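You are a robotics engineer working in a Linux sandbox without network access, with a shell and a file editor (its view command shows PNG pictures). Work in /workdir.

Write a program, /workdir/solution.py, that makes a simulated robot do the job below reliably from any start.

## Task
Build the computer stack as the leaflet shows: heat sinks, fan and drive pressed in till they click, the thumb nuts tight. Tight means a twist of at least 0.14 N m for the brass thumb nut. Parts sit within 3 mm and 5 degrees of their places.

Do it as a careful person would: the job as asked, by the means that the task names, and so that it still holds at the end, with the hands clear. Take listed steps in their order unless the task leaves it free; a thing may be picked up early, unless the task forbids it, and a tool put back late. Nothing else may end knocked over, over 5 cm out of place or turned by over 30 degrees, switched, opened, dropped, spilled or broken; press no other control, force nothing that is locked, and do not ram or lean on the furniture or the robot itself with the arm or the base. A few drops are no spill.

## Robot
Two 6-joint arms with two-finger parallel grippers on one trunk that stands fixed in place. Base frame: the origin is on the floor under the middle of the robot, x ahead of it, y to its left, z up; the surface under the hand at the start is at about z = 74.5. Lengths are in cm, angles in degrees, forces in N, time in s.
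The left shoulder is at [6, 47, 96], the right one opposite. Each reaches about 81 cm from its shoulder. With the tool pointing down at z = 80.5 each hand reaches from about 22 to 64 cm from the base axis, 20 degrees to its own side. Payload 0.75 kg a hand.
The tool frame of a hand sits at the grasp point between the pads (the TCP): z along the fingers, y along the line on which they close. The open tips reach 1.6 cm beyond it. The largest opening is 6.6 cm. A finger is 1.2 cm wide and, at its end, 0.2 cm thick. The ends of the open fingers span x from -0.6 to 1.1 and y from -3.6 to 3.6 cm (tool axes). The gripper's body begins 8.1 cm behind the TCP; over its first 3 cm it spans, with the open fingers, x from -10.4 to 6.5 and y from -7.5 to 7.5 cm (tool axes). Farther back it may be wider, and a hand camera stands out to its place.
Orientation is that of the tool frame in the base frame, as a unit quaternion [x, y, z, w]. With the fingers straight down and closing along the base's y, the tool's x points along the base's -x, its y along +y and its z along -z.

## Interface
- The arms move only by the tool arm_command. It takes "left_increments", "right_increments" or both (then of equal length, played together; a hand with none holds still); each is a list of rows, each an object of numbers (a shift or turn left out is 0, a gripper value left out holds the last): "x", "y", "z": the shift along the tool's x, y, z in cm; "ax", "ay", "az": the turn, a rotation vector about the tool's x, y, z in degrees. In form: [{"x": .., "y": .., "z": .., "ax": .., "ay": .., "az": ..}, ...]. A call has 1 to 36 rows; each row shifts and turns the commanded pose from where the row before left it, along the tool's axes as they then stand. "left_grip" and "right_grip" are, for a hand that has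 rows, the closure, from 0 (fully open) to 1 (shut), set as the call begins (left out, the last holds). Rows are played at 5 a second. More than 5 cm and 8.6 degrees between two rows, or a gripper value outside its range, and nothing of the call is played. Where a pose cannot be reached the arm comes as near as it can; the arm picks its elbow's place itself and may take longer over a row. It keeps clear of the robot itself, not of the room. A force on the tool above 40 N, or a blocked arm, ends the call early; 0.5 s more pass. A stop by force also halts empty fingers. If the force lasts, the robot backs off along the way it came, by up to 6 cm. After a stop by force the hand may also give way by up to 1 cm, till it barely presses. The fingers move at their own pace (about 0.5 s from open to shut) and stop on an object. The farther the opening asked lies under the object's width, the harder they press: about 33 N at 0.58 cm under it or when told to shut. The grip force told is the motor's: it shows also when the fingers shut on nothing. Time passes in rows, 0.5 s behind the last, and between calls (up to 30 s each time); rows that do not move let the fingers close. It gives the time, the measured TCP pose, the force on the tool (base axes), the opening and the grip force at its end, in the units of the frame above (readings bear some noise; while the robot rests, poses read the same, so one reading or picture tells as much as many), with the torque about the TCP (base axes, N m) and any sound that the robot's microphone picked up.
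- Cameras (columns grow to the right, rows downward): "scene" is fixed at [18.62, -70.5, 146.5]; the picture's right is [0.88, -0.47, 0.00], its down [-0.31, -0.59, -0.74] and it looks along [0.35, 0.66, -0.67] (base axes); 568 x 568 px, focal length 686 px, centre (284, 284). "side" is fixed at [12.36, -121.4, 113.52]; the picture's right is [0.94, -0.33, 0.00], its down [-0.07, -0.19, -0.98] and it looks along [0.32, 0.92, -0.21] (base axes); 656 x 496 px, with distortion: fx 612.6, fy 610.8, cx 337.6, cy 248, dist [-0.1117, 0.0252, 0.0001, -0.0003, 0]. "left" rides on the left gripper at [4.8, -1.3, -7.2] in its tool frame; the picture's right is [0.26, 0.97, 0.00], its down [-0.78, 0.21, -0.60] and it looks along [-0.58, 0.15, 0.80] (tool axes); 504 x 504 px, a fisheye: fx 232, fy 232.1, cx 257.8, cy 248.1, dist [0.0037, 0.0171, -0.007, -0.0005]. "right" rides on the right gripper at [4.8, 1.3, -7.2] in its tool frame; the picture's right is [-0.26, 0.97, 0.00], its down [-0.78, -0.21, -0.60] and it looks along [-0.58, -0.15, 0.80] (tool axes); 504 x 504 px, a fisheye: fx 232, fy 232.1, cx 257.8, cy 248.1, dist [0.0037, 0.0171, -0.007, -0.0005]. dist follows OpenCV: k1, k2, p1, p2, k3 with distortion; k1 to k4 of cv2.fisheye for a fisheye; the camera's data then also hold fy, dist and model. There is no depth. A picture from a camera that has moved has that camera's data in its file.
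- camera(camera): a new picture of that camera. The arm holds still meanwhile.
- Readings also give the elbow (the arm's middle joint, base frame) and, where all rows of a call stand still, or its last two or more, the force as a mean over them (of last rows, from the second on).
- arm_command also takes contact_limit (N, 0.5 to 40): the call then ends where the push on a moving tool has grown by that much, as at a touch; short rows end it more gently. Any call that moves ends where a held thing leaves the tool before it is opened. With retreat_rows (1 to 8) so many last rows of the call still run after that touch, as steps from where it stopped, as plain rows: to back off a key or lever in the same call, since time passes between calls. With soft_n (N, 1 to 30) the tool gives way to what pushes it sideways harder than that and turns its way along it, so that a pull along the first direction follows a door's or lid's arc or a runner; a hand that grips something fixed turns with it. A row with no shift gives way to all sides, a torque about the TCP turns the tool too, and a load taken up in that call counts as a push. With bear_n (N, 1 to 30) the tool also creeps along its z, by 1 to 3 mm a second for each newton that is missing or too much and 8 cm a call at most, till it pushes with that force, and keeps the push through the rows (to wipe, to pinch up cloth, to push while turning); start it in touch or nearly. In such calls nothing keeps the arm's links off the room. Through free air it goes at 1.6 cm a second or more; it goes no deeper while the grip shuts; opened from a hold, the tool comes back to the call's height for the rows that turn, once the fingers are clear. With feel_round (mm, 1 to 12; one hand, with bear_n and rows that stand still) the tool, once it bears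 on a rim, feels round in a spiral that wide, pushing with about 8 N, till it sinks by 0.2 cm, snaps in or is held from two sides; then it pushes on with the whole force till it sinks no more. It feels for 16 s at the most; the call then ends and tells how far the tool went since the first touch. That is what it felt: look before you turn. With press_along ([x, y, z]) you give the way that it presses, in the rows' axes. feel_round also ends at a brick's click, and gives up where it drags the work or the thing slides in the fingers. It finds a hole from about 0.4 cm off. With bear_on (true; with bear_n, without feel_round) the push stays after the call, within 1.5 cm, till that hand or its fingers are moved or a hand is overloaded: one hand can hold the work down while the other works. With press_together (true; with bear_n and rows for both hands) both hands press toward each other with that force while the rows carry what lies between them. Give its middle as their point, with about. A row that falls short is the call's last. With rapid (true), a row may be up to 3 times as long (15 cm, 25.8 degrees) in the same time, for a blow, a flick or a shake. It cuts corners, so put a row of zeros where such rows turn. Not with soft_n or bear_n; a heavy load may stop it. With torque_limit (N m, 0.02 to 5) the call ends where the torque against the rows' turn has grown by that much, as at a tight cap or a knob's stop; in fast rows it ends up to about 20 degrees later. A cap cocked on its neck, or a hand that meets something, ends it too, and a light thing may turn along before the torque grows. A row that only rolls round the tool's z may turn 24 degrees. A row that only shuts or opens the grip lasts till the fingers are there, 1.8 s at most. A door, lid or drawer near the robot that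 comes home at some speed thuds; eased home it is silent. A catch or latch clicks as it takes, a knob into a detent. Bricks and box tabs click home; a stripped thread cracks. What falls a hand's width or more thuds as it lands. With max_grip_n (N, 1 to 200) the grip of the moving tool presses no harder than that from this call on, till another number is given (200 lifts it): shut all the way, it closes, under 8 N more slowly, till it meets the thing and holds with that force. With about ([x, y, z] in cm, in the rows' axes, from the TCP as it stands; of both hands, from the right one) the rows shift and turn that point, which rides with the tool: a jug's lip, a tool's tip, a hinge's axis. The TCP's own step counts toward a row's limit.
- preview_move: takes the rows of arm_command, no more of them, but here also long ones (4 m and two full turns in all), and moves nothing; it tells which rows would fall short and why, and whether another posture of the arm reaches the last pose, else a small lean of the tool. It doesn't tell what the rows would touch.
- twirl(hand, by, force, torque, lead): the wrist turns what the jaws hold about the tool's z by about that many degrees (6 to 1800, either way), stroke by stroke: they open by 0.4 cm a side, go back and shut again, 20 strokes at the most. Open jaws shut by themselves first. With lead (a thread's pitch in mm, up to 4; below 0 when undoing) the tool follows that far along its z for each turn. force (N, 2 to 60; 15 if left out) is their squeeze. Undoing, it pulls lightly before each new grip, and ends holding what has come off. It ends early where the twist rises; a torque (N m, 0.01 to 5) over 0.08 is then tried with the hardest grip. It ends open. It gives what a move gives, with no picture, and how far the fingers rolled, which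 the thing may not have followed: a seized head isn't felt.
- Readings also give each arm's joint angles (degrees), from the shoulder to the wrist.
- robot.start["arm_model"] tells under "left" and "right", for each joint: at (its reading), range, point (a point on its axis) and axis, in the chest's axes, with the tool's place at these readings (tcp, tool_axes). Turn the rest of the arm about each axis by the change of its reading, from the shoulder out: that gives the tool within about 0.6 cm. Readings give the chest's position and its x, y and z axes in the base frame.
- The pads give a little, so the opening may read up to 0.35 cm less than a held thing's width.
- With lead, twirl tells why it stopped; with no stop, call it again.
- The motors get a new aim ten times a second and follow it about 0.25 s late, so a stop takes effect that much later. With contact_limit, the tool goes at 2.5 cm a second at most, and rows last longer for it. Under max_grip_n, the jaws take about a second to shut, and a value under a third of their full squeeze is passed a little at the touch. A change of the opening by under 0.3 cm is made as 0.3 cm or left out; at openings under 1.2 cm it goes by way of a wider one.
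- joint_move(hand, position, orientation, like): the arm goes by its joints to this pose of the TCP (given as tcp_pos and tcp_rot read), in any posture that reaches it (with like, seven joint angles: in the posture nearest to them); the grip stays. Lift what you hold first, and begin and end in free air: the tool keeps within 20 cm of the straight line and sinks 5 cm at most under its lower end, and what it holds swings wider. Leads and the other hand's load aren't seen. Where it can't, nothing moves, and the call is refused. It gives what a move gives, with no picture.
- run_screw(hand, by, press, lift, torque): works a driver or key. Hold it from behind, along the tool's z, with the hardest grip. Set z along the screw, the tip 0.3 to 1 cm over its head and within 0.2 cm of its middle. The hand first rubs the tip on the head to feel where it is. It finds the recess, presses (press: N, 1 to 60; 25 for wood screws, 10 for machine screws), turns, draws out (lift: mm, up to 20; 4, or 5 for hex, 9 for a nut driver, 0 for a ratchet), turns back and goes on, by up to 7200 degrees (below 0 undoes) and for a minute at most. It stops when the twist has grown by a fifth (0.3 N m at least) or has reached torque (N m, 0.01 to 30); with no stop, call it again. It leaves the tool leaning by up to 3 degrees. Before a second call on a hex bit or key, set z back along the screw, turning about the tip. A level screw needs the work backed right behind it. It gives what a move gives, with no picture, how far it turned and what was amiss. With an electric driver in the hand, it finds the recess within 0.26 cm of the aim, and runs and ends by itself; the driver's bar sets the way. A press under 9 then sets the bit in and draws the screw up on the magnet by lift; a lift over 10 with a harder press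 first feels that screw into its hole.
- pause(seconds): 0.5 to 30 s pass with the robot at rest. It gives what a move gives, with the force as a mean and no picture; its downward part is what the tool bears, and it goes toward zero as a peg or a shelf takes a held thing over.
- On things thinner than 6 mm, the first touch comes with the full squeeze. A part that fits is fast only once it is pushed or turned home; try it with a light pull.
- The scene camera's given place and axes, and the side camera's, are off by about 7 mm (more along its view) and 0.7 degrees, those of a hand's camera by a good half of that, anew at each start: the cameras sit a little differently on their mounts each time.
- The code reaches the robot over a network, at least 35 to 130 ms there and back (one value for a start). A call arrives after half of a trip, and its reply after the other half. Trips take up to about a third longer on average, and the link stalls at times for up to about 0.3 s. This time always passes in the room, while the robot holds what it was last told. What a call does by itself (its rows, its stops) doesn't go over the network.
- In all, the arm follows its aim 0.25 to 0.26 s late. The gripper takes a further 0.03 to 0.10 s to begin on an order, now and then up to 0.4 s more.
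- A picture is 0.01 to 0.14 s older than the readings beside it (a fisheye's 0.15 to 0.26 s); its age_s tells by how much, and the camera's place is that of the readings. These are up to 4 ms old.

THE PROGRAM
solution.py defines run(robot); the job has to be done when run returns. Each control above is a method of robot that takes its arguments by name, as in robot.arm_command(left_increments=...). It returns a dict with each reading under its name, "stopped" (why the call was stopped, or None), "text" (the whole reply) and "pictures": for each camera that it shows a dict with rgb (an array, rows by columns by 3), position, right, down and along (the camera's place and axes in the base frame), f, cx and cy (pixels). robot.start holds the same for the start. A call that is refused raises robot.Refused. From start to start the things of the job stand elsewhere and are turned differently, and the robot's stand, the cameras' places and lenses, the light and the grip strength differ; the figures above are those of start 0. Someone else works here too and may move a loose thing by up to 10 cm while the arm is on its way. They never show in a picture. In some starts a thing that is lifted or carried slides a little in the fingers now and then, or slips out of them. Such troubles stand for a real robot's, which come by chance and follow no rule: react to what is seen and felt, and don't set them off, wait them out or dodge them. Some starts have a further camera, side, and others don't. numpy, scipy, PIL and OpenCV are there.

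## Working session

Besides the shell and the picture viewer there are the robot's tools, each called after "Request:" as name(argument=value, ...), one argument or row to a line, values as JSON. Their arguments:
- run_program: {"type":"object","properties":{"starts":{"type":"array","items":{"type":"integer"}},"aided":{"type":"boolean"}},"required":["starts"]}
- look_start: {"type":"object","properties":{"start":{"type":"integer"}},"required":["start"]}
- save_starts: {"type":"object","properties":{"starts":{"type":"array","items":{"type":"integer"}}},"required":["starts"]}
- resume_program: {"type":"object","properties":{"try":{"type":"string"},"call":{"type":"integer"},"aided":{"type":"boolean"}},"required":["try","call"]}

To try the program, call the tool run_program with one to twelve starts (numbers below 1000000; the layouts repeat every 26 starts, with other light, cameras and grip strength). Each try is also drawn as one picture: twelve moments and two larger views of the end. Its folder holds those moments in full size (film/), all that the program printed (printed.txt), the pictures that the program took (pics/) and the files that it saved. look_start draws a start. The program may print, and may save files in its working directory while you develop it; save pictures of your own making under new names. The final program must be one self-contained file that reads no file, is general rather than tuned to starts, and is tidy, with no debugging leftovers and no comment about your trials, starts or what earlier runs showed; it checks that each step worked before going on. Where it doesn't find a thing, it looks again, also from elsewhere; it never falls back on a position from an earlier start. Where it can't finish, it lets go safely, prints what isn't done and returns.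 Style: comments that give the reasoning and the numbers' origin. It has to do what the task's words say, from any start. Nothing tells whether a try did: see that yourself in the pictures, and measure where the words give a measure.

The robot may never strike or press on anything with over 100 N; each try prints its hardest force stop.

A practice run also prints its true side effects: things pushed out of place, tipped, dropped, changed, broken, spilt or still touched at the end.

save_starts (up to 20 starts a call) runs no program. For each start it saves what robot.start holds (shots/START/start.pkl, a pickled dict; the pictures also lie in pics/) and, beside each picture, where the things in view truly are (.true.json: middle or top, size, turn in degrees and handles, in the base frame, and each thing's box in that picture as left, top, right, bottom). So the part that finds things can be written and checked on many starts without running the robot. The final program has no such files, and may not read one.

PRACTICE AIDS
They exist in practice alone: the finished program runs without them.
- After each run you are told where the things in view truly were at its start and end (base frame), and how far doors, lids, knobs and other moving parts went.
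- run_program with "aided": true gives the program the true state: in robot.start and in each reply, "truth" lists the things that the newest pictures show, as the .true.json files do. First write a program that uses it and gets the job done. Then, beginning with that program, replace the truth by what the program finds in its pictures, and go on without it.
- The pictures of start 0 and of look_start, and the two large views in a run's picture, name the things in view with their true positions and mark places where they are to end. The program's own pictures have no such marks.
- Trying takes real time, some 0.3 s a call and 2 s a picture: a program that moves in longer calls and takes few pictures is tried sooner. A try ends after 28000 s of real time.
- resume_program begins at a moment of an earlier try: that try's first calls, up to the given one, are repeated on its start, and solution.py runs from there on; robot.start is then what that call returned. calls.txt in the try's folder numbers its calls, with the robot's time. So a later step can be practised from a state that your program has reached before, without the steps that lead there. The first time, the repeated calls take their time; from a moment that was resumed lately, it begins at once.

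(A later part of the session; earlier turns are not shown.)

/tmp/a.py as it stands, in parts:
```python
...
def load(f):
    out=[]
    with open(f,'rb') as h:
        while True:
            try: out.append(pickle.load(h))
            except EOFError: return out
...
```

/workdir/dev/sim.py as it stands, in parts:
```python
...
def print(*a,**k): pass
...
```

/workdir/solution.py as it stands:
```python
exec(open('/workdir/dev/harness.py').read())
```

```bash
cd /workdir && cat src/g_scene.py src/f_finder.py
```

```text
# ---------------------------------------------------------------------------
# The scene: the table's top and the things on it
# ---------------------------------------------------------------------------

CELL = 0.25
GRID = np.dstack([*np.meshgrid(np.arange(16, 92, CELL), np.arange(-56, 72, CELL))])
NOWHERE = np.zeros(GRID.shape[:2], bool)
NUDGE = spread([0.6, 0.6, 0.02], [0.1, 0.1, 5])


def cells(points):
    return (np.asarray(points)[..., :2] - GRID[0, 0]) / CELL


def at_cells(layer, points):
    index = np.clip(np.rint(cells(points)), 0, np.array(layer.shape[1::-1]) - 1).astype(int)
    return layer[index[..., 1], index[..., 0]]


def raise_heights(heights, model, where):
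    """Enters a model's solids into a layer of heights above the table."""
    for corners in model.corners():
        corners = apply(where, corners)
        first = np.maximum(np.floor(cells(corners).min(0)), 0).astype(int)
        last = np.ceil(cells(corners).max(0)).astype(int) + 1
        window = heights[first[1]:max(last[1], 0), first[0]:max(last[0], 0)]
        if window.size:
            inside = fill_hull(np.zeros(window.shape, np.uint8), cells(corners) - first)
            np.maximum(window, inside * (corners[:, 2].max() - TABLE), out=window)
    return heights


def footprint(thing):
    return raise_heights(np.zeros(NOWHERE.shape, np.float32), thing.model, thing.pose) > 0


class Floor:
    """Where the table is bare, how far this work place reaches and what else stands on it."""

    def __init__(self, views, things):
        bare, white, yellow = np.zeros((3, *GRID.shape[:2]), bool)
        for overhead in map(Overhead, views):
            bare |= self.on_grid(overhead, overhead.bare)
            white |= self.on_grid(overhead, overhead.grey & (overhead.value > 1.2))
            yellow |= self.on_grid(overhead, overhead.classes["warm"])
        leaflet = self._leaflet(bare, white)
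        # Yellow tape bounds the work place. It ends 2.5 cm short of the table's edge.
        pieces = ndimage.label(opened(bare & ~yellow & (leaflet == 0), 1.6 / CELL))[0]
        before_robot = pieces[np.abs(GRID - (38, 5)).max(-1) < 12]
        own = np.isin(pieces, before_robot[before_robot > 0])
        own = fill_hull(np.zeros(own.shape, np.uint8), cells(GRID[own])) > 0
        self.top = fill_hull(np.zeros(own.shape, np.uint8), cells(GRID[pieces > 0])) > 0
        self.top &= ~grown(~self.top, 0.5 / CELL)
        self.station = grown(own, 3.5 / CELL) & (leaflet < 1)
        for thing in things:
            if thing.on_table or (thing.kind is MAIN and thing.middle[2] < TABLE + 1.25):
                bare |= grown(footprint(thing), 1.0 / CELL)
        # Whatever else covers the table is the rack or the peg plate, 1.5 cm high at most.
        covered = opened(~(own & bare), 0.3 / CELL)
        self.own, self.heights = own, np.maximum(1.5 * covered, leaflet).astype(np.float32)

    def clear(self, area):
        """Frees an area that has turned out to hold nothing but things of the map."""
        self.heights[area & self.own & (self.heights == 1.5)] = 0

    def patches(self):
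        """The middles of covered areas that have the size of a small part."""
        labels, count = ndimage.label(self.heights > 0)
        areas = [GRID[labels == label] for label in range(1, count + 1)]
        return [np.r_[area.mean(0), TABLE] for area in areas if 1 < len(area) * CELL ** 2 < 30]

    @staticmethod
    def on_grid(overhead, layer):
        source = overhead.pixels(np.dstack([GRID, np.full(GRID.shape[:2], TABLE)]))
        return cv2.remap(layer.astype(np.uint8), source.astype(np.float32), None,
                         cv2.INTER_NEAREST) > 0

    @staticmethod
    def _leaflet(bare, white):
        """The heights of the leaflet: 42 cm wide and 28 high, rising at up to 70 degrees.

        Its foot is the line with bare table before it and white paper behind it.
        """
        offsets = np.dstack([*np.meshgrid(*[np.arange(-92, 93) * CELL] * 2)])
        best = (-np.inf,)
        for yaw in np.arange(-40, 41, 2.5):
            depth, across = (offsets @ about_z(yaw)[:2, :2]).transpose(2, 0, 1)
            before, behind = ((np.abs(across) < 21) & (np.abs(depth - middle) < 0.75)
                              for middle in (-0.75, 0.75))
            score = sum(cv2.filter2D(layer.astype(np.float32), -1, kernel.astype(np.float32),
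                                     borderType=cv2.BORDER_CONSTANT)
                        for layer, kernel in ((bare, before - 1.0 * behind), (white, behind)))
            score[GRID[..., 0] < 45] = 0
            best = max(best, (score.max(), yaw, score.argmax()))
        _, yaw, cell = best
        depth, across = ((GRID - GRID.reshape(-1, 2)[cell]) @ about_z(yaw)[:2, :2]).T
        return (np.clip(2.7 * (depth + 0.3), 0, 28) * (np.abs(across) < 23)).T


class Scene:
    """Keeps the map up to date from the views."""

    def __init__(self, arms):
        self.map, self.floor = Map(arms), None
        self.models = {kind: kind.model for kind in KINDS}
        self.frame_was = None   # its middle, as it was last known
        self.set_built(0)

    def set_built(self, count):
        """Takes the parts of so many steps into the frame's model."""
        self.built, self.models[FRAME] = count, frame_model()
        self.loose = {kind: kind.count for kind in KINDS}
        for kind, place, _ in STEPS[:count]:
            self.models[FRAME].include(kind.model, *place)
            self.loose[kind] -= 1
        for frame in self.all_of(FRAME):
            frame.model = self.models[FRAME]

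    def all_of(self, *kinds):
        return [thing for thing in self.map.things if thing.kind in kinds]

    def lacks(self, kind):
        """Whether a loose thing of this kind isn't on the map."""
        return sum(not thing.misses for thing in self.all_of(kind)) < self.loose[kind]

    def frame_is_lost(self):
        return self.frame_was is not None and self.lacks(FRAME)

    def covers(self, view, place, radius, but=None):
        """The things that may hide some of a ball from the camera."""
        eye = view.camera[:3, 3]
        found = [(view.load.model, view.tool @ view.load.pose)] if view.load else []
        for thing in self.map.things:
            share = np.clip((thing.middle - eye) @ unit(place - eye), 0, length(place - eye))
            gap = length(eye + share * unit(place - eye) - thing.middle)
            if thing is not but and gap < radius + thing.radius:
                found.append((thing.model, thing.pose))
        return found

    def track(self, view, thing):
        """Finds a known thing again. Returns None if too little of it can show in the view."""
        covers = self.covers(view, thing.middle, thing.radius, thing)
        fit = self.map.fit(view, thing, covers)
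        sighting = fit.sighting()[0]
        if sighting.weights.sum() < min(0.5 * sighting.whole, 70):
            return None
        fit.search()
        found = fit.support > (0.35 if thing.kind is NUT else 0.42) and fit.surprise < 16
        if not found or fit.support < 0.6:
            # It may have been nudged, which mustn't be taken for an error of the arm.
            wider = self.map.fit(view, thing, covers, NUDGE).search()
            if wider.support > (fit.support + 0.1 if found else 0.55) and wider.surprise < 16:
                self.map.loosen(thing, NUDGE)
                fit, found = wider, True
                NOTE("nudged", thing.kind.name, fit, fit.twist)  #DEV
        NOTE("track", thing.kind.name, fit, found)  #DEV
        if found:
            self.map.accept(view, thing, fit)
        thing.misses = 0 if found else thing.misses + 1
        return found

    def update(self, view, search=False, reach=40):
        """Tracks the things in view, the large first, as they correct the camera's pose best.

        If one is missing, or on request, the view is searched for things not on the map.
        """
        eye = view.camera[:3, 3]
        for frame in self.all_of(FRAME):
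            self.frame_was = frame.middle
        for thing in sorted(self.map.things, key=lambda thing: -thing.radius):
            if length(thing.middle - eye) < reach and self.track(view, thing) is False:
                search = True
        if search:
            self.discover(view)

    def confirm(self, view, thing):
        """Whether a close view shows the thing about where the map has it."""
        thing.misses += 1
        self.update(view, reach=max(24, length(thing.middle - view.camera[:3, 3]) + 1))
        return not thing.misses and thing in self.map.things

    def _forget(self, overhead):
        """A missed thing stays an obstacle until its place is seen bare or it is found anew."""
        for thing in [thing for thing in self.map.things if thing.misses]:
            shape = overhead.silhouette(thing.model, thing.pose)
            if not self.lacks(thing.kind) or (
                    np.count_nonzero(overhead.bare & shape) > 0.75 * np.count_nonzero(shape)):
                self.map.remove(thing)

    def discover(self, view):
        """Adds the things to the map that the view shows and the map lacks."""
        overhead = Overhead(view, self.floor)
        hidden = np.zeros_like(overhead.free)
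        for thing in self.map.things:
            if not thing.misses:
                hidden |= overhead.silhouette(thing.model, thing.pose)
        if view.load:
            hidden |= overhead.silhouette(view.load.model, view.tool @ view.load.pose)
        for kind in KINDS:
            if not self.loose[kind] or (kind.count == 1 and not self.lacks(kind)):
                continue
            for blob in overhead.blobs(kind, grown(hidden, 0.2 * overhead.scale)):
                place = overhead.places(blob.hull.mean(0), 1.0)
                if not at_cells(self.floor.station, place):
                    continue
                visible = overhead.free & ~hidden
                fit = recognise(kind, self.models[kind], blob, visible)
                if fit is None:
                    continue
                where = overhead.camera @ fit.pose
                overlap = blob.overlap(kind.model, where, visible)
                NOTE("new", kind.name, fit, overlap, blob.hue, where[:3, 3])  #DEV
                # Shadows that pass for parts reach about 0.55 in support and 0.65 in overlap.
                if fit.support < (max(0.5, 1.35 - overlap) if kind in SMALL_PARTS else 0.55):
                    continue
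                hidden |= overhead.silhouette(fit.model, where)
                if fit.expected > 0.7 * fit.sighting()[0].whole:
                    self._enter(view, overhead, kind, fit)
                    if kind.count == 1:
                        break
        self._forget(overhead)
        self.floor.clear(Floor.on_grid(overhead, overhead.bare))

    def _enter(self, view, overhead, kind, fit):
        """Puts a newly found thing on the map, resting as it must."""
        where, eye = view.camera @ fit.pose, view.camera[:3, 3]
        shape = overhead.silhouette(kind.model, overhead.camera @ fit.pose)
        foot = overhead.pixels((overhead.camera @ fit.pose)[:3, 3])
        ring = cv2.circle(np.zeros(shape.shape, np.uint8), np.rint(foot).astype(int).tolist(),
                          round((length(kind.size[:2]) / 2 + 0.8) * overhead.scale), 1, -1) > 0
        ring &= overhead.free & ~grown(shape, 0.5 * overhead.scale)
        on_table = kind is FRAME or (
            kind not in BOARDS and np.count_nonzero(overhead.bare & ring) >= 0.08 * ring.sum())
        thing = Thing(kind, fit.model, where, on_table)
        if kind is MAIN:
            doubt = spread([3, 3, 1], 15)
        else:
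            ray = thing.middle - eye
            level = (kind.size[0] if thing.lying else kind.size[2]) / 2 + (
                0 if on_table else RACK if kind in BOARDS else 0.6)
            axis = unit(where[:3, 2] * (1, 1, 0)) if thing.lying else UP
            thing.pose = pose(swing(where[:3, 2], axis) @ where[:3, :3],
                              eye + ray * (TABLE + level - eye[2]) / ray[2]
                              - axis * kind.size[2] / 2)
            doubt = spread([3, 3, 0.02], [0.2, 0.2, 15]) if on_table else spread(
                [3, 3, 0.4], [1.5, 1.5, 15])
        for lost in [lost for lost in self.map.things if lost.misses]:
            if (lost.kind is kind or lost.kind in SMALL_PARTS) and (
                    length(lost.middle - thing.middle) < 1.5):
                self.map.remove(lost)
        self.map.add(thing, doubt)
        again = self.map.fit(view, thing)
        again.twist = to_twist(inverse(again.guess) @ fit.pose)
        self.map.accept(view, thing, again.refine())
        if on_table:
            self.floor.clear(grown(footprint(thing), 1.0 / CELL))

    def take_in(self, views):
        """Maps the table and everything on it from a round of views."""
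        self.floor = Floor(views, [])
        for view in views:
            self.update(view, search=True)
            view.picture.gradients.clear()
        # The things have shown how the arms err, so the floor now comes out truer.
        self.floor = Floor(views, self.map.things)
        for thing in list(self.map.things):
            if not at_cells(self.floor.station, thing.middle):
                self.map.remove(thing)
# ---------------------------------------------------------------------------
# Finding things that are not on the map yet
# ---------------------------------------------------------------------------

RACK = 1.2   # the height on which the long boards wait


def disc(radius):
    size = 2 * max(round(radius), 1) + 1
    return cv2.getStructuringElement(cv2.MORPH_ELLIPSE, (size, size))


def grown(mask, radius):
    return cv2.dilate(mask.astype(np.uint8), disc(radius)) > 0


def closed(mask, radius):
    return cv2.morphologyEx(mask.astype(np.uint8), cv2.MORPH_CLOSE, disc(radius)) > 0


def opened(mask, radius):
    return cv2.morphologyEx(mask.astype(np.uint8), cv2.MORPH_OPEN, disc(radius)) > 0


def fill_hull(image, pixels, value=1):
    hull = cv2.convexHull(np.clip(pixels, -5000, 5000).astype(np.float32))
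    cv2.fillConvexPoly(image, np.rint(hull * 16).astype(np.int32), value, shift=4)
    return image


class Overhead:
    """A view redrawn as a camera in its place would see it looking straight down.

    Columns run along the base's x and rows along its y. The pixels are sorted
    into classes by their colour relative to the grey table's.
    """

    HALF, FOCAL = 300, 210.0   # to 55 degrees from the vertical, about as fine as the fisheye

    def __init__(self, view, floor=None):
        self.view, self.camera = view, view.camera
        self.eye = self.camera[:3, 3]
        self.scale = self.FOCAL / (self.eye[2] - TABLE)
        grid = np.indices((2 * self.HALF,) * 2, np.float32)[::-1].transpose(1, 2, 0)
        rays = np.dstack([grid - self.HALF, np.full(grid.shape[:2], -self.FOCAL, np.float32)])
        source = view.picture.project(rays @ self.camera[:3, :3].astype(np.float32))
        self.free = view.picture.is_free(source)
        ground = self.places(grid, 0)
        rgb = view.picture.colours(source).clip(1, 255)
        if view.arm.tint is None:
            # The middle of the table's near side, where the first picture is taken.
            middle = np.abs(ground[..., :2] - (36, 5)).max(-1) < 12
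            view.arm.tint = np.median(rgb[self.free & middle], 0)
        hue, saturation, value = cv2.split(cv2.cvtColor(rgb / view.arm.tint, cv2.COLOR_RGB2HSV))
        self.hue = wrap(hue)
        self.grey = self.free & (saturation < 0.13)
        # The white leaflet, which stands beyond x = 56, mustn't set the measure of brightness.
        table = self.grey & (ground[..., 0] < 56)
        self.value = value = value / np.median(value[table | ~table.any()])
        # Shadows are wide and soft, so darkness is judged against a median over 14 cm.
        coarse = (np.where(self.free, value, 1)[::5, ::5].clip(0, 1.1) * 200).astype(np.uint8)
        around = cv2.resize(cv2.medianBlur(coarse, min(2 * int(1.4 * self.scale) + 1, 61)),
                            value.shape) / 200
        coloured = self.free & (saturation > 0.27) & (saturation * value > 0.12)
        self.classes = {name: coloured & (self.hue > low) & (self.hue <= high)
                        for name, low, high in (("warm", 12, 72), ("red", -18, 12),
                                                ("blue", -170, -125), ("purple", -110, -35))}
        self.classes["dark"] = self.free & (value < 0.62 * around) & ~coloured
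        if floor:
            # It is also dark beyond the table's edge.
            self.classes["dark"] &= at_cells(floor.top, ground)
        self.slope = np.dstack([cv2.Sobel(np.log(value + 0.15), -1, *order, scale=1 / 8)
                                for order in ((1, 0), (0, 1))]) * opened(self.free, 2)[..., None]
        self.steepness = np.linalg.norm(self.slope, axis=-1)
        self.classes["striped"] = self._striped() & ~coloured
        self.bare = self._bare()

    def pixels(self, points):
        below = np.maximum(self.eye[2] - points[..., 2:], 1)
        return self.HALF + self.FOCAL * (points[..., :2] - self.eye[:2]) / below

    def places(self, pixels, height):
        """Where the pixels' rays meet a level above the table."""
        flat = (pixels - self.HALF) / self.FOCAL * (self.eye[2] - TABLE - height) + self.eye[:2]
        return np.concatenate([flat, np.full_like(flat[..., :1], TABLE + height)], -1)

    def _striped(self):
        """Fields of parallel lines, such as the panel's slots."""
        x, y = (self.slope / (self.steepness[..., None] + 0.02)).transpose(2, 0, 1)
        xx, xy, yy = (cv2.GaussianBlur(product, (0, 0), 0.35 * self.scale)
                      for product in (x * x, x * y, y * y))
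        aligned = np.hypot(xx - yy, 2 * xy)
        return opened((aligned > 0.6 * (xx + yy)) & (aligned > 0.2), 1.1 * self.scale)

    def _bare(self):
        """Large even areas of the table's colour.

        The white peg plate is too bright for it, or in a shadow, brighter than the table beside it.
        """
        even = self.grey & (cv2.blur(self.steepness, (3, 3)) < 0.035)
        _, labels, stats, _ = cv2.connectedComponentsWithStats(opened(even, 1).astype(np.uint8))
        sizes, bare = stats[1:, cv2.CC_STAT_AREA], np.zeros_like(even)
        square = np.ones((int(3 * self.scale),) * 2, np.uint8)
        for label in 1 + np.argsort(-sizes)[:np.count_nonzero(sizes > 40 * self.scale ** 2)]:
            area = labels == label
            inner, outer = (mask & (cv2.dilate(other.astype(np.uint8), square) > 0)
                            for mask, other in ((area, bare), (bare, area)))
            stands_out = inner.any() and outer.any() and (
                np.median(self.value[inner]) > 1.14 * np.median(self.value[outer]))
            if 0.5 < np.median(self.value[area]) < 1.2 and not stands_out:
                bare |= area
        return bare

    def silhouette(self, model, where):
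        image = np.zeros(self.free.shape, np.uint8)
        for corners in model.corners():
            fill_hull(image, self.pixels(apply(where, corners)))
        return image > 0

    def blobs(self, kind, hidden):
        """The patches of a kind's class, closed over the gaps that fins and sockets leave."""
        gap = 0.6 if kind in (MAIN, ADDON) else 0.25
        mask = opened(closed(self.classes[kind.colour] & ~hidden, gap * self.scale), 1)
        count, labels, stats, _ = cv2.connectedComponentsWithStats(mask.astype(np.uint8))
        return [Blob(self, labels == label) for label in range(1, count)
                if stats[label, cv2.CC_STAT_AREA] > 0.8 * self.scale ** 2]


class Blob:
    """A patch of one class in an overhead view."""

    def __init__(self, overhead, mask):
        self.overhead, self.mask = overhead, mask
        self.pixels = cv2.findNonZero(mask.astype(np.uint8))[:, 0].astype(np.float32)
        self.hue = np.median(overhead.hue[mask])
        self.hull = cv2.convexHull(self.pixels)[:, 0]
        self.area = cv2.contourArea(self.hull) / overhead.scale ** 2

    def rectangle(self, height):
        """The middle, heading, length and width of the rectangle round it on a level."""
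        flat = self.overhead.places(self.hull, height)[:, :2].astype(np.float32)
        middle, sides, angle = cv2.minAreaRect(flat)
        return (np.r_[middle, TABLE + height], angle + 90 * (sides[1] > sides[0]),
                max(sides), min(sides))

    def overlap(self, model, where, visible):
        """Shared over joint area of its hull and a model's visible silhouette."""
        shape = self.overhead.silhouette(model, where)
        own = fill_hull(np.zeros(shape.shape, np.uint8), self.hull) > 0
        if np.count_nonzero(shape & visible) < 0.7 * np.count_nonzero(shape):
            return 0.0
        return np.count_nonzero(shape & own & visible) / np.count_nonzero((shape | own) & visible)


def frame_guesses(blob):
    """The orange stripe is 13.2 x 0.7 cm; the plate lies to either side of it."""
    middle, yaw, long, wide = blob.rectangle(PLATE_TOP)
    if not (8 < long < 16 and wide < 3):
        return []
    # Brass studs may widen the blob, but most of its pixels are the stripe's.
    along = pose(about_z(yaw), middle)
    across = apply(inverse(along), blob.overhead.places(blob.pixels, PLATE_TOP))[:, 1]
    return [along @ pose(about_z(flip), (0, np.median(across), 0)) @ shift(0, 3.645, -PLATE_TOP)
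            for flip in (0, 180)]


def board_guesses(kind, blob):
    """The purple board shows whole, the panel by its field of slots (7.3 x 3.3 cm)."""
    middle, yaw, long, wide = blob.rectangle(RACK)
    longs, wides = ((9, 15), (4.5, 8)) if kind is ADDON else ((5, 14), (2.2, 7.5))
    if not (longs[0] < long < longs[1] and wides[0] < wide < wides[1]):
        return []
    return [pose(about_z(yaw + flip), middle) for flip in range(0, kind.period, 180)]


def main_guesses(blob, tilt):
    """The main board may lean on something, and may form one blob with a dark neighbour."""
    level = max(0.6, 3.3 * np.sin(tilt * DEG))
    middle, yaw, long, wide = blob.rectangle(level + 0.3)
    if not (6.5 < long < 16 and 3.8 < wide < 12):
        return []
    return [pose(about_z(yaw + spin) @ turn(about_z(way) @ (tilt * DEG, 0, 0)), middle - 0.3 * UP)
            for spin in range(0, 360, 18) for way in range(0, 360, 45 if tilt else 360)]


def part_guesses(kind, blob, visible, lying):
    """The resting pose whose silhouette covers the blob best, if it does so well."""
    width, depth, height = kind.size
    if not 0.5 * width * depth < blob.area < 1.4 * (width + 0.3) * (depth + 1.5 * height):
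        return []
    rests = [(about_z(yaw), height / 2) for yaw in range(0, max(kind.period, 1), 10)]
    if lying:
        rests = [(about_z(yaw) @ turn((0, np.pi / 2, 0)), width / 2) for yaw in range(0, 180, 15)]
    moments = cv2.moments(blob.hull)
    centre = np.array([moments["m10"], moments["m01"]]) / moments["m00"]
    guesses = [pose(rotation, blob.overhead.places(centre, level)) @ shift(z=-height / 2)
               for rotation, level in rests]
    overlaps = np.array([blob.overlap(kind.model, guess, visible) for guess in guesses])
    return [guesses[overlaps.argmax()]] if overlaps.max() > 0.55 else []


def best_fit(overhead, model, guesses, doubt):
    """The best fit from among some guesses, or None."""
    to_camera = inverse(overhead.camera)
    fits = [Fit(overhead.view.picture, model, to_camera @ guess, in_own_axes(doubt, guess))
            for guess in guesses]
    if len(fits) > 6:
        fits = sorted(fits, key=lambda fit: -fit.candidates(1)[0][0])[:6]
    return max((fit.search() for fit in fits), key=lambda fit: fit.merit, default=None)


def recognise(kind, model, blob, visible):
    """The best fit of a kind to a blob, or None."""
    if not kind.hues[0] <= blob.hue <= kind.hues[1]:
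        return None
    if kind is FRAME:
        rounds, doubt = [frame_guesses(blob)], spread([1.0, 0.3, 0.5], [3, 3, 2])
    elif kind is MAIN:
        rounds, doubt = [main_guesses(blob, tilt) for tilt in (0, 15, 30)], spread(0.6, [6, 6, 4])
    elif kind in BOARDS:
        rounds, doubt = [board_guesses(kind, blob)], spread([0.8, 0.4, 0.6], [3, 3, 4])
    else:
        rounds = (part_guesses(kind, blob, visible, lying)
                  for lying in range(1 + (not kind.period)))
        doubt = spread(0.25, [2.5, 2.5, 7])
    # The likelier poses come first, and a later one has to fit clearly better.
    best = None
    for guesses in rounds:
        fit = best_fit(blob.overhead, model, guesses, doubt)
        if fit and (best is None or fit.support > best.support + 0.1):
            best = fit
        if best and best.support > 0.62:
            break
    return best
```

```bash
cd /workdir && cat src/c_models.py src/a_geometry.py src/doc.txt
```

```text
# ---------------------------------------------------------------------------
# The parts. Sizes are in cm, measured by fitting these models to close-ups.
# Each part's origin lies in the middle of its underside. The frame's x runs to
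# the right in the leaflet, with the orange stripe in front (at -y).
# ---------------------------------------------------------------------------

PLATE_TOP = 1.13
POST_TOP = 7.42
POSTS = [(-5.6, -2.2), (5.6, -2.2), (-5.6, 2.2), (5.6, 2.2)]
STUDS = [(-3.8, -2.3), (2.0, -2.3), (-3.8, 2.3), (2.0, 2.3)]
BOARD = 0.16                      # thickness of the two circuit boards
MAIN_LEVEL = PLATE_TOP + 0.55     # undersides above the table, once built
ADDON_LEVEL = PLATE_TOP + 3.0
PANEL_LEVEL = ADDON_LEVEL + BOARD + 2.2


def frame_model():
    model = Model()
    model.rectangle(0, 0, PLATE_TOP, 7.5, 4.2, BRIGHT, corner=0.6)
    model.block(0, 0, 0, PLATE_TOP, 7.5, 4.2)
    model.rectangle(0, -3.645, PLATE_TOP, 6.58, 0.335, WARM)
    for x, y in POSTS:
        model.rod(x, y, PLATE_TOP + 0.3, POST_TOP - 0.5, 0.275, DARK, count=14)
        model.drum(x, y, PLATE_TOP, POST_TOP - 0.4, 0.275)
        model.circle(x, y, POST_TOP, 0.19, EITHER, count=10)
    for x, y in STUDS:
        model.drum(x, y, PLATE_TOP, MAIN_LEVEL, 0.29)
        for z in (PLATE_TOP, MAIN_LEVEL - 0.05):
            model.circle(x, y, z, 0.29, WARM, count=12, weight=0.7)
    return model


def add_socket(model, x, y, height, half_x, half_y):
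    """A white rim, 0.225 thick, on a board."""
    model.rectangle(x, y, BOARD + height, half_x, half_y, BRIGHT)
    model.rectangle(x, y, BOARD + height, half_x - 0.225, half_y - 0.225, DARK, weight=0.4)
    for side in (-1, 1):
        model.block(x + side * (half_x - 0.11), y, BOARD, BOARD + height, 0.11, half_y)
        model.block(x, y + side * (half_y - 0.11), BOARD, BOARD + height, half_x, 0.11)


def main_model():
    model = Model()
    model.rectangle(0, 0, BOARD, 4.4, 2.9, DARK, corner=0.4)
    model.block(0, 0, 0, BOARD, 4.4, 2.9)
    for x, y in STUDS:
        model.circle(x, y, BOARD, 0.324, WARM + BRIGHT / 2, count=12)
    add_socket(model, -1.0, 1.0, 0.5, 1.55, 1.55)
    add_socket(model, 3.2, 0.2, 0.5, 0.95, 0.95)
    for x, half, height in ((-2.55, 0.8, 1.35), (-0.85, 0.7, 1.55), (0.75, 0.7, 1.55)):
        model.rectangle(x, -2.1, BOARD + height, half, 0.8, BRIGHT)
        model.block(x, -2.1, BOARD, BOARD + height, half, 0.8)
    return model


def addon_model():
    model = Model()
    model.rectangle(0, 0, BOARD, 6.4, 2.95, PURPLE, corner=0.4)
    model.block(0, 0, 0, BOARD, 6.4, 2.95)
    for x, y in POSTS:
        model.circle(x, y, BOARD, 0.496, YELLOW, count=14)
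        model.circle(x, y, BOARD, 0.32, DARK / 2 - YELLOW, count=12)
    model.circle(-2.3, 0, BOARD, 1.738, YELLOW, count=36)
    add_socket(model, -2.3, 0, 0.4, 2.25, 2.25)
    add_socket(model, 2.7, 0, 0.4, 1.35, 2.35)
    model.block(0.6, 0, BOARD, BOARD + 0.82, 0.25, 1.8)
    return model


def panel_model():
    model = Model()
    model.rectangle(0, 0, 0.3, 6.4, 2.95, BRIGHT, corner=0.4)
    model.block(0, 0, 0, 0.3, 6.4, 2.95)
    for x, y in POSTS:
        model.circle(x, y, 0.3, 0.335, DARK, count=14)
    for x in np.arange(-5, 6) * 0.7:
        for side in (-1, 1):
            edge = x + side * 0.133
            model.line((edge, -1.4, 0.3), (edge, 1.4, 0.3), (-side, 0, 0), DARK, 0.7, count=5)
            model.line((x - 0.03, side * 1.66, 0.3), (x + 0.03, side * 1.66, 0.3),
                       (0, -side, 0), DARK, count=1)
    return model


def spacer_model(height, look):
    model = Model(step=0.17)
    model.tube(0.7, 0.32, height, look, look)
    return model


def nut_model():
    """A knurled head on a narrow collar. Its top may glare white, and its bore be lit."""
    head, model = Model(step=0.17), Model()
    head.tube(0.955, 0.305, 0.9, WARM + DARK / 2, EITHER, bore_weight=0.4)
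    model.include(head, z=0.3)
    model.drum(0, 0, 0, 0.3, 0.55)
    return model


def finned_model(half_x, half_y, height, look, teeth, foot=0.0):
    """A block with pins or fins. The drive's stands on a black board, its foot."""
    body, model = Model(step=0.15), Model()
    body.box(half_x, half_y, height - foot, look, teeth=teeth)
    model.include(body, z=foot)
    model.solids[:, 2] = 0
    return model


def fan_model():
    model = Model()
    model.box(2.0, 2.0, 1.2, DARK, corner=0.25)
    model.circle(0, 0, 1.2, 0.68, BRIGHT, count=24)
    for x in (-1.6, 1.6):
        for y in (-1.6, 1.6):
            model.circle(x, y, 1.2, 0.14, DARK, count=6, weight=0.5)
    return model


# The fingers are V-shaped blades. Their ends are 1 cm wide, and the middle of
# an end lies a little toward the camera from the tool's axis.
TIP = 1.64
PAD_X = 0.36
FULL_OPENING = 6.6


def finger_model(opening):
    """The three edges of each finger that its camera sees against the room."""
    model = Model()
    for side in (-1, 1):
        inner = side * opening / 2
        model.line((0.76, inner, TIP), (-0.04, inner, TIP), (0, side, -1), DARK, 2, count=8)
        model.line((-0.12, inner, TIP), (-2.546, inner + side * 0.672, -5), (1, 0, 0), DARK,
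                   count=40)
        model.line((0.845, inner + side * 0.234, TIP), (1.575, inner + side * 1.796, -2),
                   (-1, 0, 0), DARK, count=25)
    return model


def finger_hulls(opening):
    """Corners of convex pieces, in the tool's axes, that cover the fingers."""
    blade = [(0.85, 0, TIP), (0.85, 0.24, TIP), (-0.12, 0, TIP), (-0.12, 0.24, TIP),
             (-2.8, 0.7, -5.7), (-2.8, 2.6, -5.7), (1.95, 0.55, -3.8), (1.95, 2.6, -3.8)]
    knuckle = [(x, y, z) for x, z in ((1.7, -3.7), (2.7, -4.2), (3.1, -5.2), (2.7, -8.5),
                                      (-2.5, -8.5), (-2.5, -5.5)) for y in (0.6, 3.0)]
    return [(np.array(piece) + (0, opening / 2, 0)) * (1, side, 1)
            for piece in (blade, knuckle) for side in (-1, 1)]


class Kind:
    """A sort of thing: its model, its size, how many there are and how it repeats.

    period is the turn in degrees after which it looks the same (0 if round).
    colour names its class of pixels, and hues the range its blob's hue lies in.
    """

    def __init__(self, name, model, size, count, period, colour=None, hues=(-180, 180)):
        self.name, self.model, self.size = name, model, np.array(size, float)
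        self.count, self.period, self.colour, self.hues = count, period, colour, hues


FRAME = Kind("frame", frame_model(), (15, 8.4, POST_TOP), 1, 360, "warm", (12, 39))
MAIN = Kind("main board", main_model(), (8.8, 5.8, 1.7), 1, 360, "dark")
ADDON = Kind("add-on board", addon_model(), (12.8, 5.9, 1.0), 1, 360, "purple")
PANEL = Kind("top panel", panel_model(), (12.8, 5.9, 0.3), 1, 180, "striped")
FAN = Kind("fan", fan_model(), (4, 4, 1.2), 1, 90, "dark")
DRIVE = Kind("drive", finned_model(1.1, 2.1, 1.2, RED, (5, 0), 0.18), (2.2, 4.2, 1.2), 1, 180,
             "red")
LARGE_SINK = Kind("large heat sink", finned_model(1.3, 1.3, 1.6, BLUE, (7, 7)), (2.6, 2.6, 1.6), 1,
                  90, "blue")
SMALL_SINK = Kind("small heat sink", finned_model(0.7, 0.7, 1.4, WARM, (4, 4)), (1.4, 1.4, 1.4), 1,
                  90, "warm", (10, 28))
LONG_SPACER = Kind("long spacer", spacer_model(3.0, DARK), (1.4, 1.4, 3.0), 4, 0, "dark")
SHORT_SPACER = Kind("short spacer", spacer_model(2.2, YELLOW), (1.4, 1.4, 2.2), 4, 0,
                    "warm", (38, 70))
NUT = Kind("thumb nut", nut_model(), (1.9, 1.9, 1.2), 4, 0, "warm", (28, 48))
BOARDS = (MAIN, ADDON, PANEL)
SPACERS = (LONG_SPACER, SHORT_SPACER)
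SMALL_PARTS = (FAN, DRIVE, LARGE_SINK, SMALL_SINK, LONG_SPACER, SHORT_SPACER, NUT)
KINDS = (FRAME, ADDON, PANEL, MAIN) + SMALL_PARTS
SNAPPING = (LARGE_SINK, SMALL_SINK, FAN, DRIVE)

# The leaflet's steps: the part, its place in the frame's axes, and the height at which its
# underside meets the pins, the socket's rim or the post that guides it there.
ON_MAIN, ON_ADDON = MAIN_LEVEL + BOARD, ADDON_LEVEL + BOARD
STEPS = ([(MAIN, (0, 0, MAIN_LEVEL), MAIN_LEVEL + 0.5),
          (LARGE_SINK, (-1.0, 1.0, ON_MAIN + 0.1), ON_MAIN + 0.5),
          (SMALL_SINK, (3.2, 0.2, ON_MAIN + 0.1), ON_MAIN + 0.5)]
         + [(LONG_SPACER, (x, y, PLATE_TOP), POST_TOP) for x, y in POSTS]
         + [(ADDON, (0, 0, ADDON_LEVEL), POST_TOP),
            (FAN, (-2.3, 0, ON_ADDON), ON_ADDON + 0.4),
            (DRIVE, (2.7, 0, ON_ADDON), ON_ADDON + 0.4)]
         + [(SHORT_SPACER, (x, y, ON_ADDON), POST_TOP) for x, y in POSTS]
         + [(PANEL, (0, 0, PANEL_LEVEL), POST_TOP)]
         + [(NUT, (x, y, PANEL_LEVEL + 0.3), POST_TOP) for x, y in POSTS])
from itertools import product

import cv2
import numpy as np
from scipy import ndimage
from scipy.linalg import block_diag
from scipy.spatial.transform import Rotation

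# ---------------------------------------------------------------------------
# Poses: 4 x 4 matrices, lengths in cm
# ---------------------------------------------------------------------------

DEG = np.pi / 180
UP = np.array([0.0, 0.0, 1.0])


def turn(vector):
    """The rotation matrix of a rotation vector in radians."""
    return cv2.Rodrigues(np.asarray(vector, float))[0]


def turn_vector(rotation):
    return Rotation.from_matrix(rotation).as_rotvec()


def about_z(degrees):
    return turn([0, 0, degrees * DEG])


def pose(rotation=np.eye(3), place=(0, 0, 0)):
    matrix = np.eye(4)
    matrix[:3, :3] = rotation
    matrix[:3, 3] = place
    return matrix


def shift(x=0.0, y=0.0, z=0.0):
    return pose(place=(x, y, z))


def inverse(matrix):
    return pose(matrix[:3, :3].T, -matrix[:3, :3].T @ matrix[:3, 3])


def squared_up(matrix):
    """The same pose with the rounding errors taken out of its rotation."""
    return pose(Rotation.from_matrix(matrix[:3, :3]).as_matrix(), matrix[:3, 3])


def apply(matrix, points):
    return np.asarray(points, float) @ matrix[:3, :3].T + matrix[:3, 3]


def from_twist(twist):
    """A pose from three shifts and a rotation vector."""
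    return pose(turn(twist[3:]), twist[:3])


def to_twist(matrix):
    return np.r_[matrix[:3, 3], turn_vector(matrix[:3, :3])]


def spread(shifts, turns):
    """A twist's covariance from deviations in cm and degrees (each one number or three)."""
    return np.diag(np.r_[np.broadcast_to(shifts, 3), np.broadcast_to(turns, 3) * DEG] ** 2)


def in_own_axes(doubt, where):
    """A covariance given in the base's axes, in those of a pose."""
    both = block_diag(where[:3, :3], where[:3, :3])
    return both.T @ doubt @ both


def unit(vectors):
    vectors = np.asarray(vectors, float)
    return vectors / (np.linalg.norm(vectors, axis=-1, keepdims=True) + 1e-12)


def length(vector):
    return float(np.linalg.norm(vector))


def wrap(degrees, period=360):
    return (degrees + period / 2) % period - period / 2


def heading(vector):
    return float(np.arctan2(vector[1], vector[0]) / DEG)


def angle_between(a, b):
    return float(np.arccos(np.clip(unit(a) @ unit(b), -1, 1)) / DEG)


def turn_between(a, b):
    """The angle in degrees by which two poses are turned against each other."""
    return length(turn_vector(a[:3, :3].T @ b[:3, :3])) / DEG


def swing(a, b):
    """The shortest rotation that takes direction a to direction b."""
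    return turn(unit(np.cross(a, b)) * angle_between(a, b) * DEG)
"""Builds the computer stack as the leaflet shows it.

The hand cameras map the table. Edge models of the parts, fitted to the pictures,
give the parts' poses and at the same time the errors of the arms. The left arm
pulls the frame within its reach and builds; parts that lie too far off are first
set down nearer. Each part is measured in the fingers before it goes in.
"""
```

```bash
cd /workdir && cat dev/harness.py && ls runs 2>/dev/null | tail -3; ls; cat dev/conv.py | head -40
```

```text
# development harness: solution.py execs this; src is snapshotted at the start of each try
exec(open('/workdir/dev/core.py').read())
sys.path.insert(0,'/workdir/dev'); from rec import Rec
import traceback,resource
os.makedirs('fits',exist_ok=True)
_log=open('notes.txt','w'); _S=dict(n=0,t=0,pic=-1,truth=None,job=None)
def _f(x):
    if isinstance(x,Fit): return 'sup %.2f exp %.0f sur %.0f'%(x.support,x.expected,x.surprise)
    if isinstance(x,float) or isinstance(x,np.floating): return '%.2f'%x
    if isinstance(x,list) and x and isinstance(x[0],Fit): return '(%.2f %.2f)'%(x[0].support,x[1].support)
    if isinstance(x,np.ndarray) and x.shape==(6,): return str(x[:3])+str((x[3:]/DEG).round(1))
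    return str(x)
def NOTE(tag,*a):
    if tag=='call':
        r=a[1]; _S['t']=r['time']; extra=[l for l in r['text'].split('\n') if not l.startswith(('left','right','chest','time','truth'))]
        if not(extra or r['stopped']): return
        a=(a[0],r['stopped'],' | '.join(extra)[:400])
    rec=_S['rec']; n=len(rec.log)-1
    if tag=='joints':
        pickle.dump((n,)+a,_jl); _jl.flush(); return
    if tag=='audit':
        if a[1]==len(STEPS) and globals().get('AUDIT'): audit(a[0])
        return
    if tag=='step':
        _states[n]=snapshot(a[0]); pickle.dump(_states,open('states.pkl','wb')); a=a[1:]
    if tag in('load','check') or (tag=='track' and (not a[2] or (a[0]=='frame' and a[1].pose[2,3]<24))):
        try: cv2.imwrite(f'fits/{n:04d}_{tag}_{a[0].replace(" ","")}.jpg',label(draw([a[1]],300,gain=1.3),f'{n} {tag} {a[0][:7]} {a[1].support:.2f}'))
        except Exception as e: pass
    if tag=='check': a=a+(a[1].twist,)
    line=f"{n} t{_S['t']:.0f} {tag} "+' '.join(_f(x) for x in a)
    _log.write(line+'\n'); _log.flush()
_states={}; _jl=open('joints.pkl','wb')
def audit(job):
    arm=job.builder
    def curve(n,d):
        out=[]; j0=arm.reading('joint angles')[-1]
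        for k in range(n):
            arm.command=arm.command@pose(about_z(d)); arm._play([{'az':d},{'x':0.},{'x':0.}])
            out.append((j0-arm.reading('joint angles')[-1],arm.reading('wrist_torque')[2]))
            if abs(out[-1][1])>.4: break
        return ' '.join('%.1f:%.2f'%o for o in out)
    for i in range(15,19):
        frame=job.find(FRAME); nut=apply(frame.pose,STEPS[i][1])
        wound=arm.posture(pose(DOWN,nut+(0.55+TIP)*UP)); wound[5]=ROLL_RANGE*DEG; tool=arm.forward(wound)[0]
        job.travel(arm,at_height(tool,CLEAR),2.9); job.go(arm,shift(z=1.0)@tool,step=1.,learn=.6)
        nut=job.centre_on(nut,.3); NOTE('AUD free',curve(3,1.5)); arm.grip(0)
        NOTE('AUD fwd' if i%2 else 'AUD back',curve(14,1.5 if i%2 else -1.0),arm.opening)
        job.release(arm,2.9,CLEAR-arm.tool[2,3]); job.scene.map.loosen(frame,NUDGE); arm.grip(6.6); job.check_seat(i)
def snapshot(job):
    sc=job.scene
    return pickle.dumps(dict(arms=[{k:getattr(a,k) for k in('offsets','mount','command','bias','tint')} for a in job.arms],
        things=[(t.kind.name,t.pose,t.on_table,t.misses,t.setbacks) for t in sc.map.things],cov=sc.map.covariance,floor=sc.floor.__dict__,
        built=sc.built,hints={k.name:v for k,v in job.hints.items()},active=job.active and job.active.hand,rounds=job.rounds))
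def restore(rec,state=True):
    job=Job(rec); job.link.readings=rec.now
    if not state: return job
    S=pickle.load(open(f'/workdir/runs/{RESUME[0]}/states.pkl','rb')); st=pickle.loads(S[max(k for k in S if k<=RESUME[1]+1)]); sc=job.scene
    for a,d in zip(job.arms,st['arms']): a.__dict__.update(d)
    K={k.name:k for k in KINDS}
    for n,p,o,m,b in st['things']:
        t=Thing(K[n],sc.models[K[n]],p,o); t.misses,t.setbacks=m,b; sc.map.things.append(t)
    sc.map.covariance=st['cov']; sc.floor=Floor.__new__(Floor); sc.floor.__dict__.update(st['floor'])
    sc.set_built(st['built']); job.hints={K[k]:v for k,v in st['hints'].items()}
    job.active={a.hand:a for a in job.arms}.get(st['active']); job.rounds=st['rounds']
    return job
_run=run
def run(robot):
    rec=_S['rec']=Rec(robot)
    if 'RESUME' in globals():
        old=pickle.load(open(f'/workdir/runs/{RESUME[0]}/log.pkl','rb'))[0][2]
        for p in old['pictures'].values(): p['rgb']=cv2.imdecode(p['rgb'],1)[...,::-1]
        rec.now=robot.start; rec.start=old; rec.log=[('start',{},old)]+[('skip',{},{})]*RESUME[1]
    t0=time.time(); c0=time.process_time()
    try: (globals().get('experiment') or _run)(rec)
    except Exception: traceback.print_exc(file=sys.stdout)
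    print('calls',len(rec.log),'sim %.0f real %.0f cpu %.0f mem %d'%(_S['t'],time.time()-t0,time.process_time()-c0,resource.getrusage(0).ru_maxrss//1024))
    rec.save()
027_start57
027_start58
027_start59
__pycache__
build.py
crop.py
dev
mont.py
pics
runs
shots
solution.py
src
start0
v
# turns streamed logs into log.pkl
import glob,pickle,os
def stream(f):
    out=[]
    with open(f,'rb') as h:
        while True:
            try: out.append(pickle.load(h))
            except Exception: return out
if __name__=='__main__':
  for f in glob.glob('/workdir/runs/*/log.pks'):
    pickle.dump(stream(f),open(f[:-1]+'l','wb')); os.remove(f)
```

```bash
cd /workdir && python - <<'E'
import pickle,numpy as np
for run,rng in (('027_start49',range(917,926)),('027_start46',range(176,188))):
    L=pickle.load(open(f'runs/{run}/log.pkl','rb'))
    for n in rng:
        name,args,r=L[n]
        if name=='camera': print(run,n,'camera'); continue
        extra=[l for l in r['text'].split('\n') if not l.startswith(('left','right','chest','time','truth'))]
        print(run,n,name,{k:(len(v) if isinstance(v,list) else v) for k,v in args.items()},r['time'],r['stopped'],extra,r['left_tcp_pos'],r['left_joint angles'],[k for k in r if not k.startswith(('left','right'))])
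E
grep -E "^(91[0-9]|92[0-9]) " runs/027_start49/notes.txt | cut -c1-170; grep -E "^(17[4-9]|18[0-9]) " runs/027_start46/notes.txt | cut -c1-170
```

```text
027_start49 917 arm_command {'left_increments': 11} 1500.2 None [] [23.78, 43.06, 100.46] [7.9, -34.4, 0.0, 131.6, 4.3, 81.7, 8.7] ['stopped', 'text', 'time', 'chest position', 'chest axes', 'truth', 'pictures']
027_start49 918 arm_command {'right_increments': 36} 1510.2 None [] [23.63, 43.08, 100.39] [7.8, -34.5, 0.0, 131.8, 4.3, 81.8, 8.7] ['stopped', 'text', 'time', 'chest position', 'chest axes', 'truth', 'pictures']
027_start49 919 arm_command {'right_increments': 2} 1511.2 None [] [23.62, 43.08, 100.38] [7.8, -34.5, 0.0, 131.8, 4.3, 81.8, 8.7] ['stopped', 'text', 'time', 'chest position', 'chest axes', 'truth', 'pictures']
027_start49 920 camera
027_start49 921 arm_command {'right_increments': 3} 1513.5 None [] [23.6, 43.08, 100.37] [7.8, -34.5, 0.0, 131.8, 4.3, 81.8, 8.7] ['stopped', 'text', 'time', 'chest position', 'chest axes', 'truth', 'pictures']
027_start49 922 arm_command {'right_increments': 4} 1514.5 None [] [23.6, 43.08, 100.37] [7.8, -34.5, 0.0, 131.9, 4.3, 81.8, 8.7] ['stopped', 'text', 'time', 'chest position', 'chest axes', 'truth', 'pictures']
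027_start49 923 arm_command {'right_increments': 9} 1516.9 None [] [23.58, 43.09, 100.36] [7.8, -34.5, 0.0, 131.9, 4.3, 81.8, 8.7] ['stopped', 'text', 'time', 'chest position', 'chest axes', 'truth', 'pictures']
027_start49 924 arm_command {'right_increments': 2} 1517.9 None [] [23.58, 43.09, 100.36] [7.8, -34.6, 0.0, 131.9, 4.3, 81.8, 8.7] ['stopped', 'text', 'time', 'chest position', 'chest axes', 'truth', 'pictures']
027_start49 925 arm_command {'right_increments': 1, 'right_grip': 0.5515151515151515} 1519.3 None [] [23.58, 43.08, 100.33] [7.8, -34.6, 0.0, 131.9, 4.3, 81.8, 8.7] ['stopped', 'text', 'time', 'chest position', 'chest axes', 'truth', 'pictures']
027_start46 176 arm_command {'right_increments': 5} 364.2 None [] [24.35, 44.41, 100.33] [9.8, -33.8, 0.0, 131.4, -1.7, 81.0, 7.1] ['stopped', 'text', 'time', 'chest position', 'chest axes', 'truth', 'pictures']
027_start46 177 camera
027_start46 178 arm_command {'right_increments': 29} 371.2 None [] [24.32, 44.43, 100.32] [9.8, -33.8, 0.0, 131.4, -1.7, 81.0, 7.1] ['stopped', 'text', 'time', 'chest position', 'chest axes', 'truth', 'pictures']
027_start46 179 camera
027_start46 180 arm_command {'right_increments': 2} 373.6 None [] [24.31, 44.43, 100.32] [9.8, -33.8, 0.0, 131.4, -1.7, 81.0, 7.1] ['stopped', 'text', 'time', 'chest position', 'chest axes', 'truth', 'pictures']
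027_start46 181 arm_command {'right_increments': 6} 374.6 None [] [24.31, 44.43, 100.32] [9.8, -33.8, 0.0, 131.5, -1.7, 81.0, 7.1] ['stopped', 'text', 'time', 'chest position', 'chest axes', 'truth', 'pictures']
027_start46 182 arm_command {'right_increments': 27} 380.8 None [] [24.27, 44.46, 100.3] [9.7, -33.9, 0.0, 131.5, -1.7, 81.0, 7.1] ['stopped', 'text', 'time', 'chest position', 'chest axes', 'truth', 'pictures']
027_start46 183 arm_command {'right_increments': 3} 382.0 None [] [24.27, 44.46, 100.3] [9.7, -33.9, 0.0, 131.5, -1.7, 81.0, 7.1] ['stopped', 'text', 'time', 'chest position', 'chest axes', 'truth', 'pictures']
027_start46 184 arm_command {'right_increments': 1, 'right_grip': 0.6242424242424243} 383.1 None [] [24.27, 44.46, 100.3] [9.7, -33.9, 0.0, 131.5, -1.7, 81.0, 7.1] ['stopped', 'text', 'time', 'chest position', 'chest axes', 'truth', 'pictures']
027_start46 185 arm_command {'right_increments': 6} 385.1 None [] [24.27, 44.47, 100.3] [9.7, -33.9, 0.0, 131.5, -1.7, 81.0, 7.1] ['stopped', 'text', 'time', 'chest position', 'chest axes', 'truth', 'pictures']
027_start46 186 arm_command {'right_increments': 34} 393.2 None [] [24.26, 44.48, 100.3] [9.7, -33.9, 0.0, 131.5, -1.7, 81.0, 7.1] ['stopped', 'text', 'time', 'chest position', 'chest axes', 'truth', 'pictures']
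027_start46 187 arm_command {'left_increments': 20, 'left_grip': 0.0} 398.2 None [] [29.85, 1.83, 79.63] [62.7, 42.3, 0.0, 76.8, -1.5, 60.1, -29.9] ['stopped', 'text', 'time', 'chest position', 'chest axes', 'truth', 'pictures']
910 t1482 move right [-0.25 -0.21 -0.84] 0.00 [2.6, 4.2, -6.3] 1.76
911 t1482 load thumb nut sup 0.71 exp 20 sur 1 [-0.08 -0.03 -0.01][-0.1  0.7  0.1] [ 0.65 -0.02  1.88]
912 t1486 move right [ 0.09 -0.1  -0.06] 0.00 [-10.8, -15.5, 1.6] 1.76
913 t1486 load thumb nut sup 0.76 exp 21 sur 0 [-0.01 -0.01  0.01][ 0.   0.2 -0. ] [ 0.65 -0.03  1.89]
913 t1486 track frame sup 0.39 exp 493 sur 5 False
914 t1494 move right [ 0.02 -0.07  0.11] 0.00 [6.4, 3.4, 1.3] 1.76
915 t1496 move left [-0.    0.18  0.11] 0.00 [-6.8, 5.3, -1.4] 6.57
916 t1496 track frame sup 0.62 exp 603 sur 1 True
917 t1500 move left [-0.12  0.16  0.48] 0.00 [6.5, -1.8, 2.5] 6.57
919 t1511 move right [ 0.02 -0.15 -0.61] 0.00 [-1.2, -5.4, 2.3] 1.76
920 t1511 load thumb nut sup 0.75 exp 21 sur 0 [-0.01 -0.    0.  ][-0.   0.1  0. ] [ 0.64 -0.03  1.89]
920 t1511 rest right thumb nut [25.  -5.  74.5] 0.12
921 t1514 move right [ 0.   -0.07 -0.66] 0.00 [4.6, 12.2, -5.0] 1.76
922 t1514 move right [-0.03 -0.    0.83] 0.00 [-4.0, -12.6, 3.1] 1.76
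923 t1517 move right [0.03 0.13 1.33] 0.00 [0.6, 4.1, 1.2] 1.76
924 t1518 move right [-0.15 -0.42  0.33] 0.00 [1.1, 3.2, -5.6] 1.76
926 t1521 move right [ 0.13 -0.01  1.05] 0.00 [1.2, 4.0, -6.7] 2.96
928 t1530 move right [0.13 0.24 2.19] 0.00 [6.0, 3.3, 2.8] 2.96
929 t1536 move left [0.02 0.07 0.08] 0.00 [-5.4, 14.1, 1.9] 6.57
174 t362 move right [-0.   -0.01  0.18] 0.00 [-4.1, -4.8, 3.3] 2.57
175 t363 closed 1.28 1.40 [ 0.05 -0.01 -0.01][ 0.1  0.2 -0. ] True
176 t364 move right [-0.2  -0.18 -0.66] 0.00 [12.3, 12.3, -8.3] 1.28
177 t364 load small heat sink sup 0.83 exp 21 sur 2 [-0.08 -0.05 -0.04][ 0.  -0.2 -0.2] [ 0.87 -0.05  2.  ]
178 t371 move right [ 0.02 -0.12  1.42] 0.00 [-0.7, -7.2, 3.7] 1.28
179 t371 load small heat sink sup 0.23 exp 21 sur 0 [-0.01 -0.    0.  ][ 0.   0.2 -0. ] [ 0.86 -0.05  2.  ]
179 t371 track frame sup 0.61 exp 466 sur 3 True
179 t371 track drive sup 0.83 exp 95 sur 8 True
179 t371 track short spacer sup 0.70 exp 60 sur 1 True
179 t371 track thumb nut sup 0.77 exp 40 sur 2 True
179 t371 track thumb nut sup 0.79 exp 40 sur 2 True
179 t371 new long spacer sup 0.09 exp 58 sur 14 0.06 46.42 [23.61  0.76 74.94]
179 t371 rest right small heat sink [29.5  2.5 74.5] 0.54
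180 t374 move right [ 0.01 -0.13  1.42] 0.00 [-0.7, -6.0, 3.2] 1.28
181 t375 move right [ 0.01 -0.12  4.42] 0.00 [-0.7, -7.0, 2.5] 1.28
182 t381 move right [0.12 0.31 5.23] 0.00 [-0.3, 0.2, 2.5] 1.28
183 t382 move right [-0.02 -0.17  3.93] 0.00 [1.3, 5.3, -5.5] 1.28
185 t385 move right [0.11 0.35 5.12] 0.00 [0.2, 1.2, -4.5] 2.49
186 t393 move right [-0.1  -0.06  6.11] 0.00 [4.3, 3.3, 2.0] 2.49
187 t398 move left [-0.02 -0.11 -0.16] 0.00 [1.7, -0.7, 3.9] 6.58
188 t398 track frame sup 0.70 exp 523 sur 8 True
188 t398 track drive sup 0.85 exp 90 sur 0 True
188 t398 track long spacer sup 0.78 exp 70 sur 0 True
188 t398 track short spacer sup 0.63 exp 60 sur 0 True
188 t398 track thumb nut sup 0.87 exp 40 sur 0 True
188 t398 track thumb nut sup 0.74 exp 23 sur 0 True
188 t398 track small heat sink sup 0.74 exp 51 sur 0 True
188 t398 grasp left small heat sink [29.5   2.57 75.2 ] 4.57 0.02
189 t400 move left [-0.05  0.04 -0.22] 0.00 [4.6, -9.2, -2.8] 2.57
```

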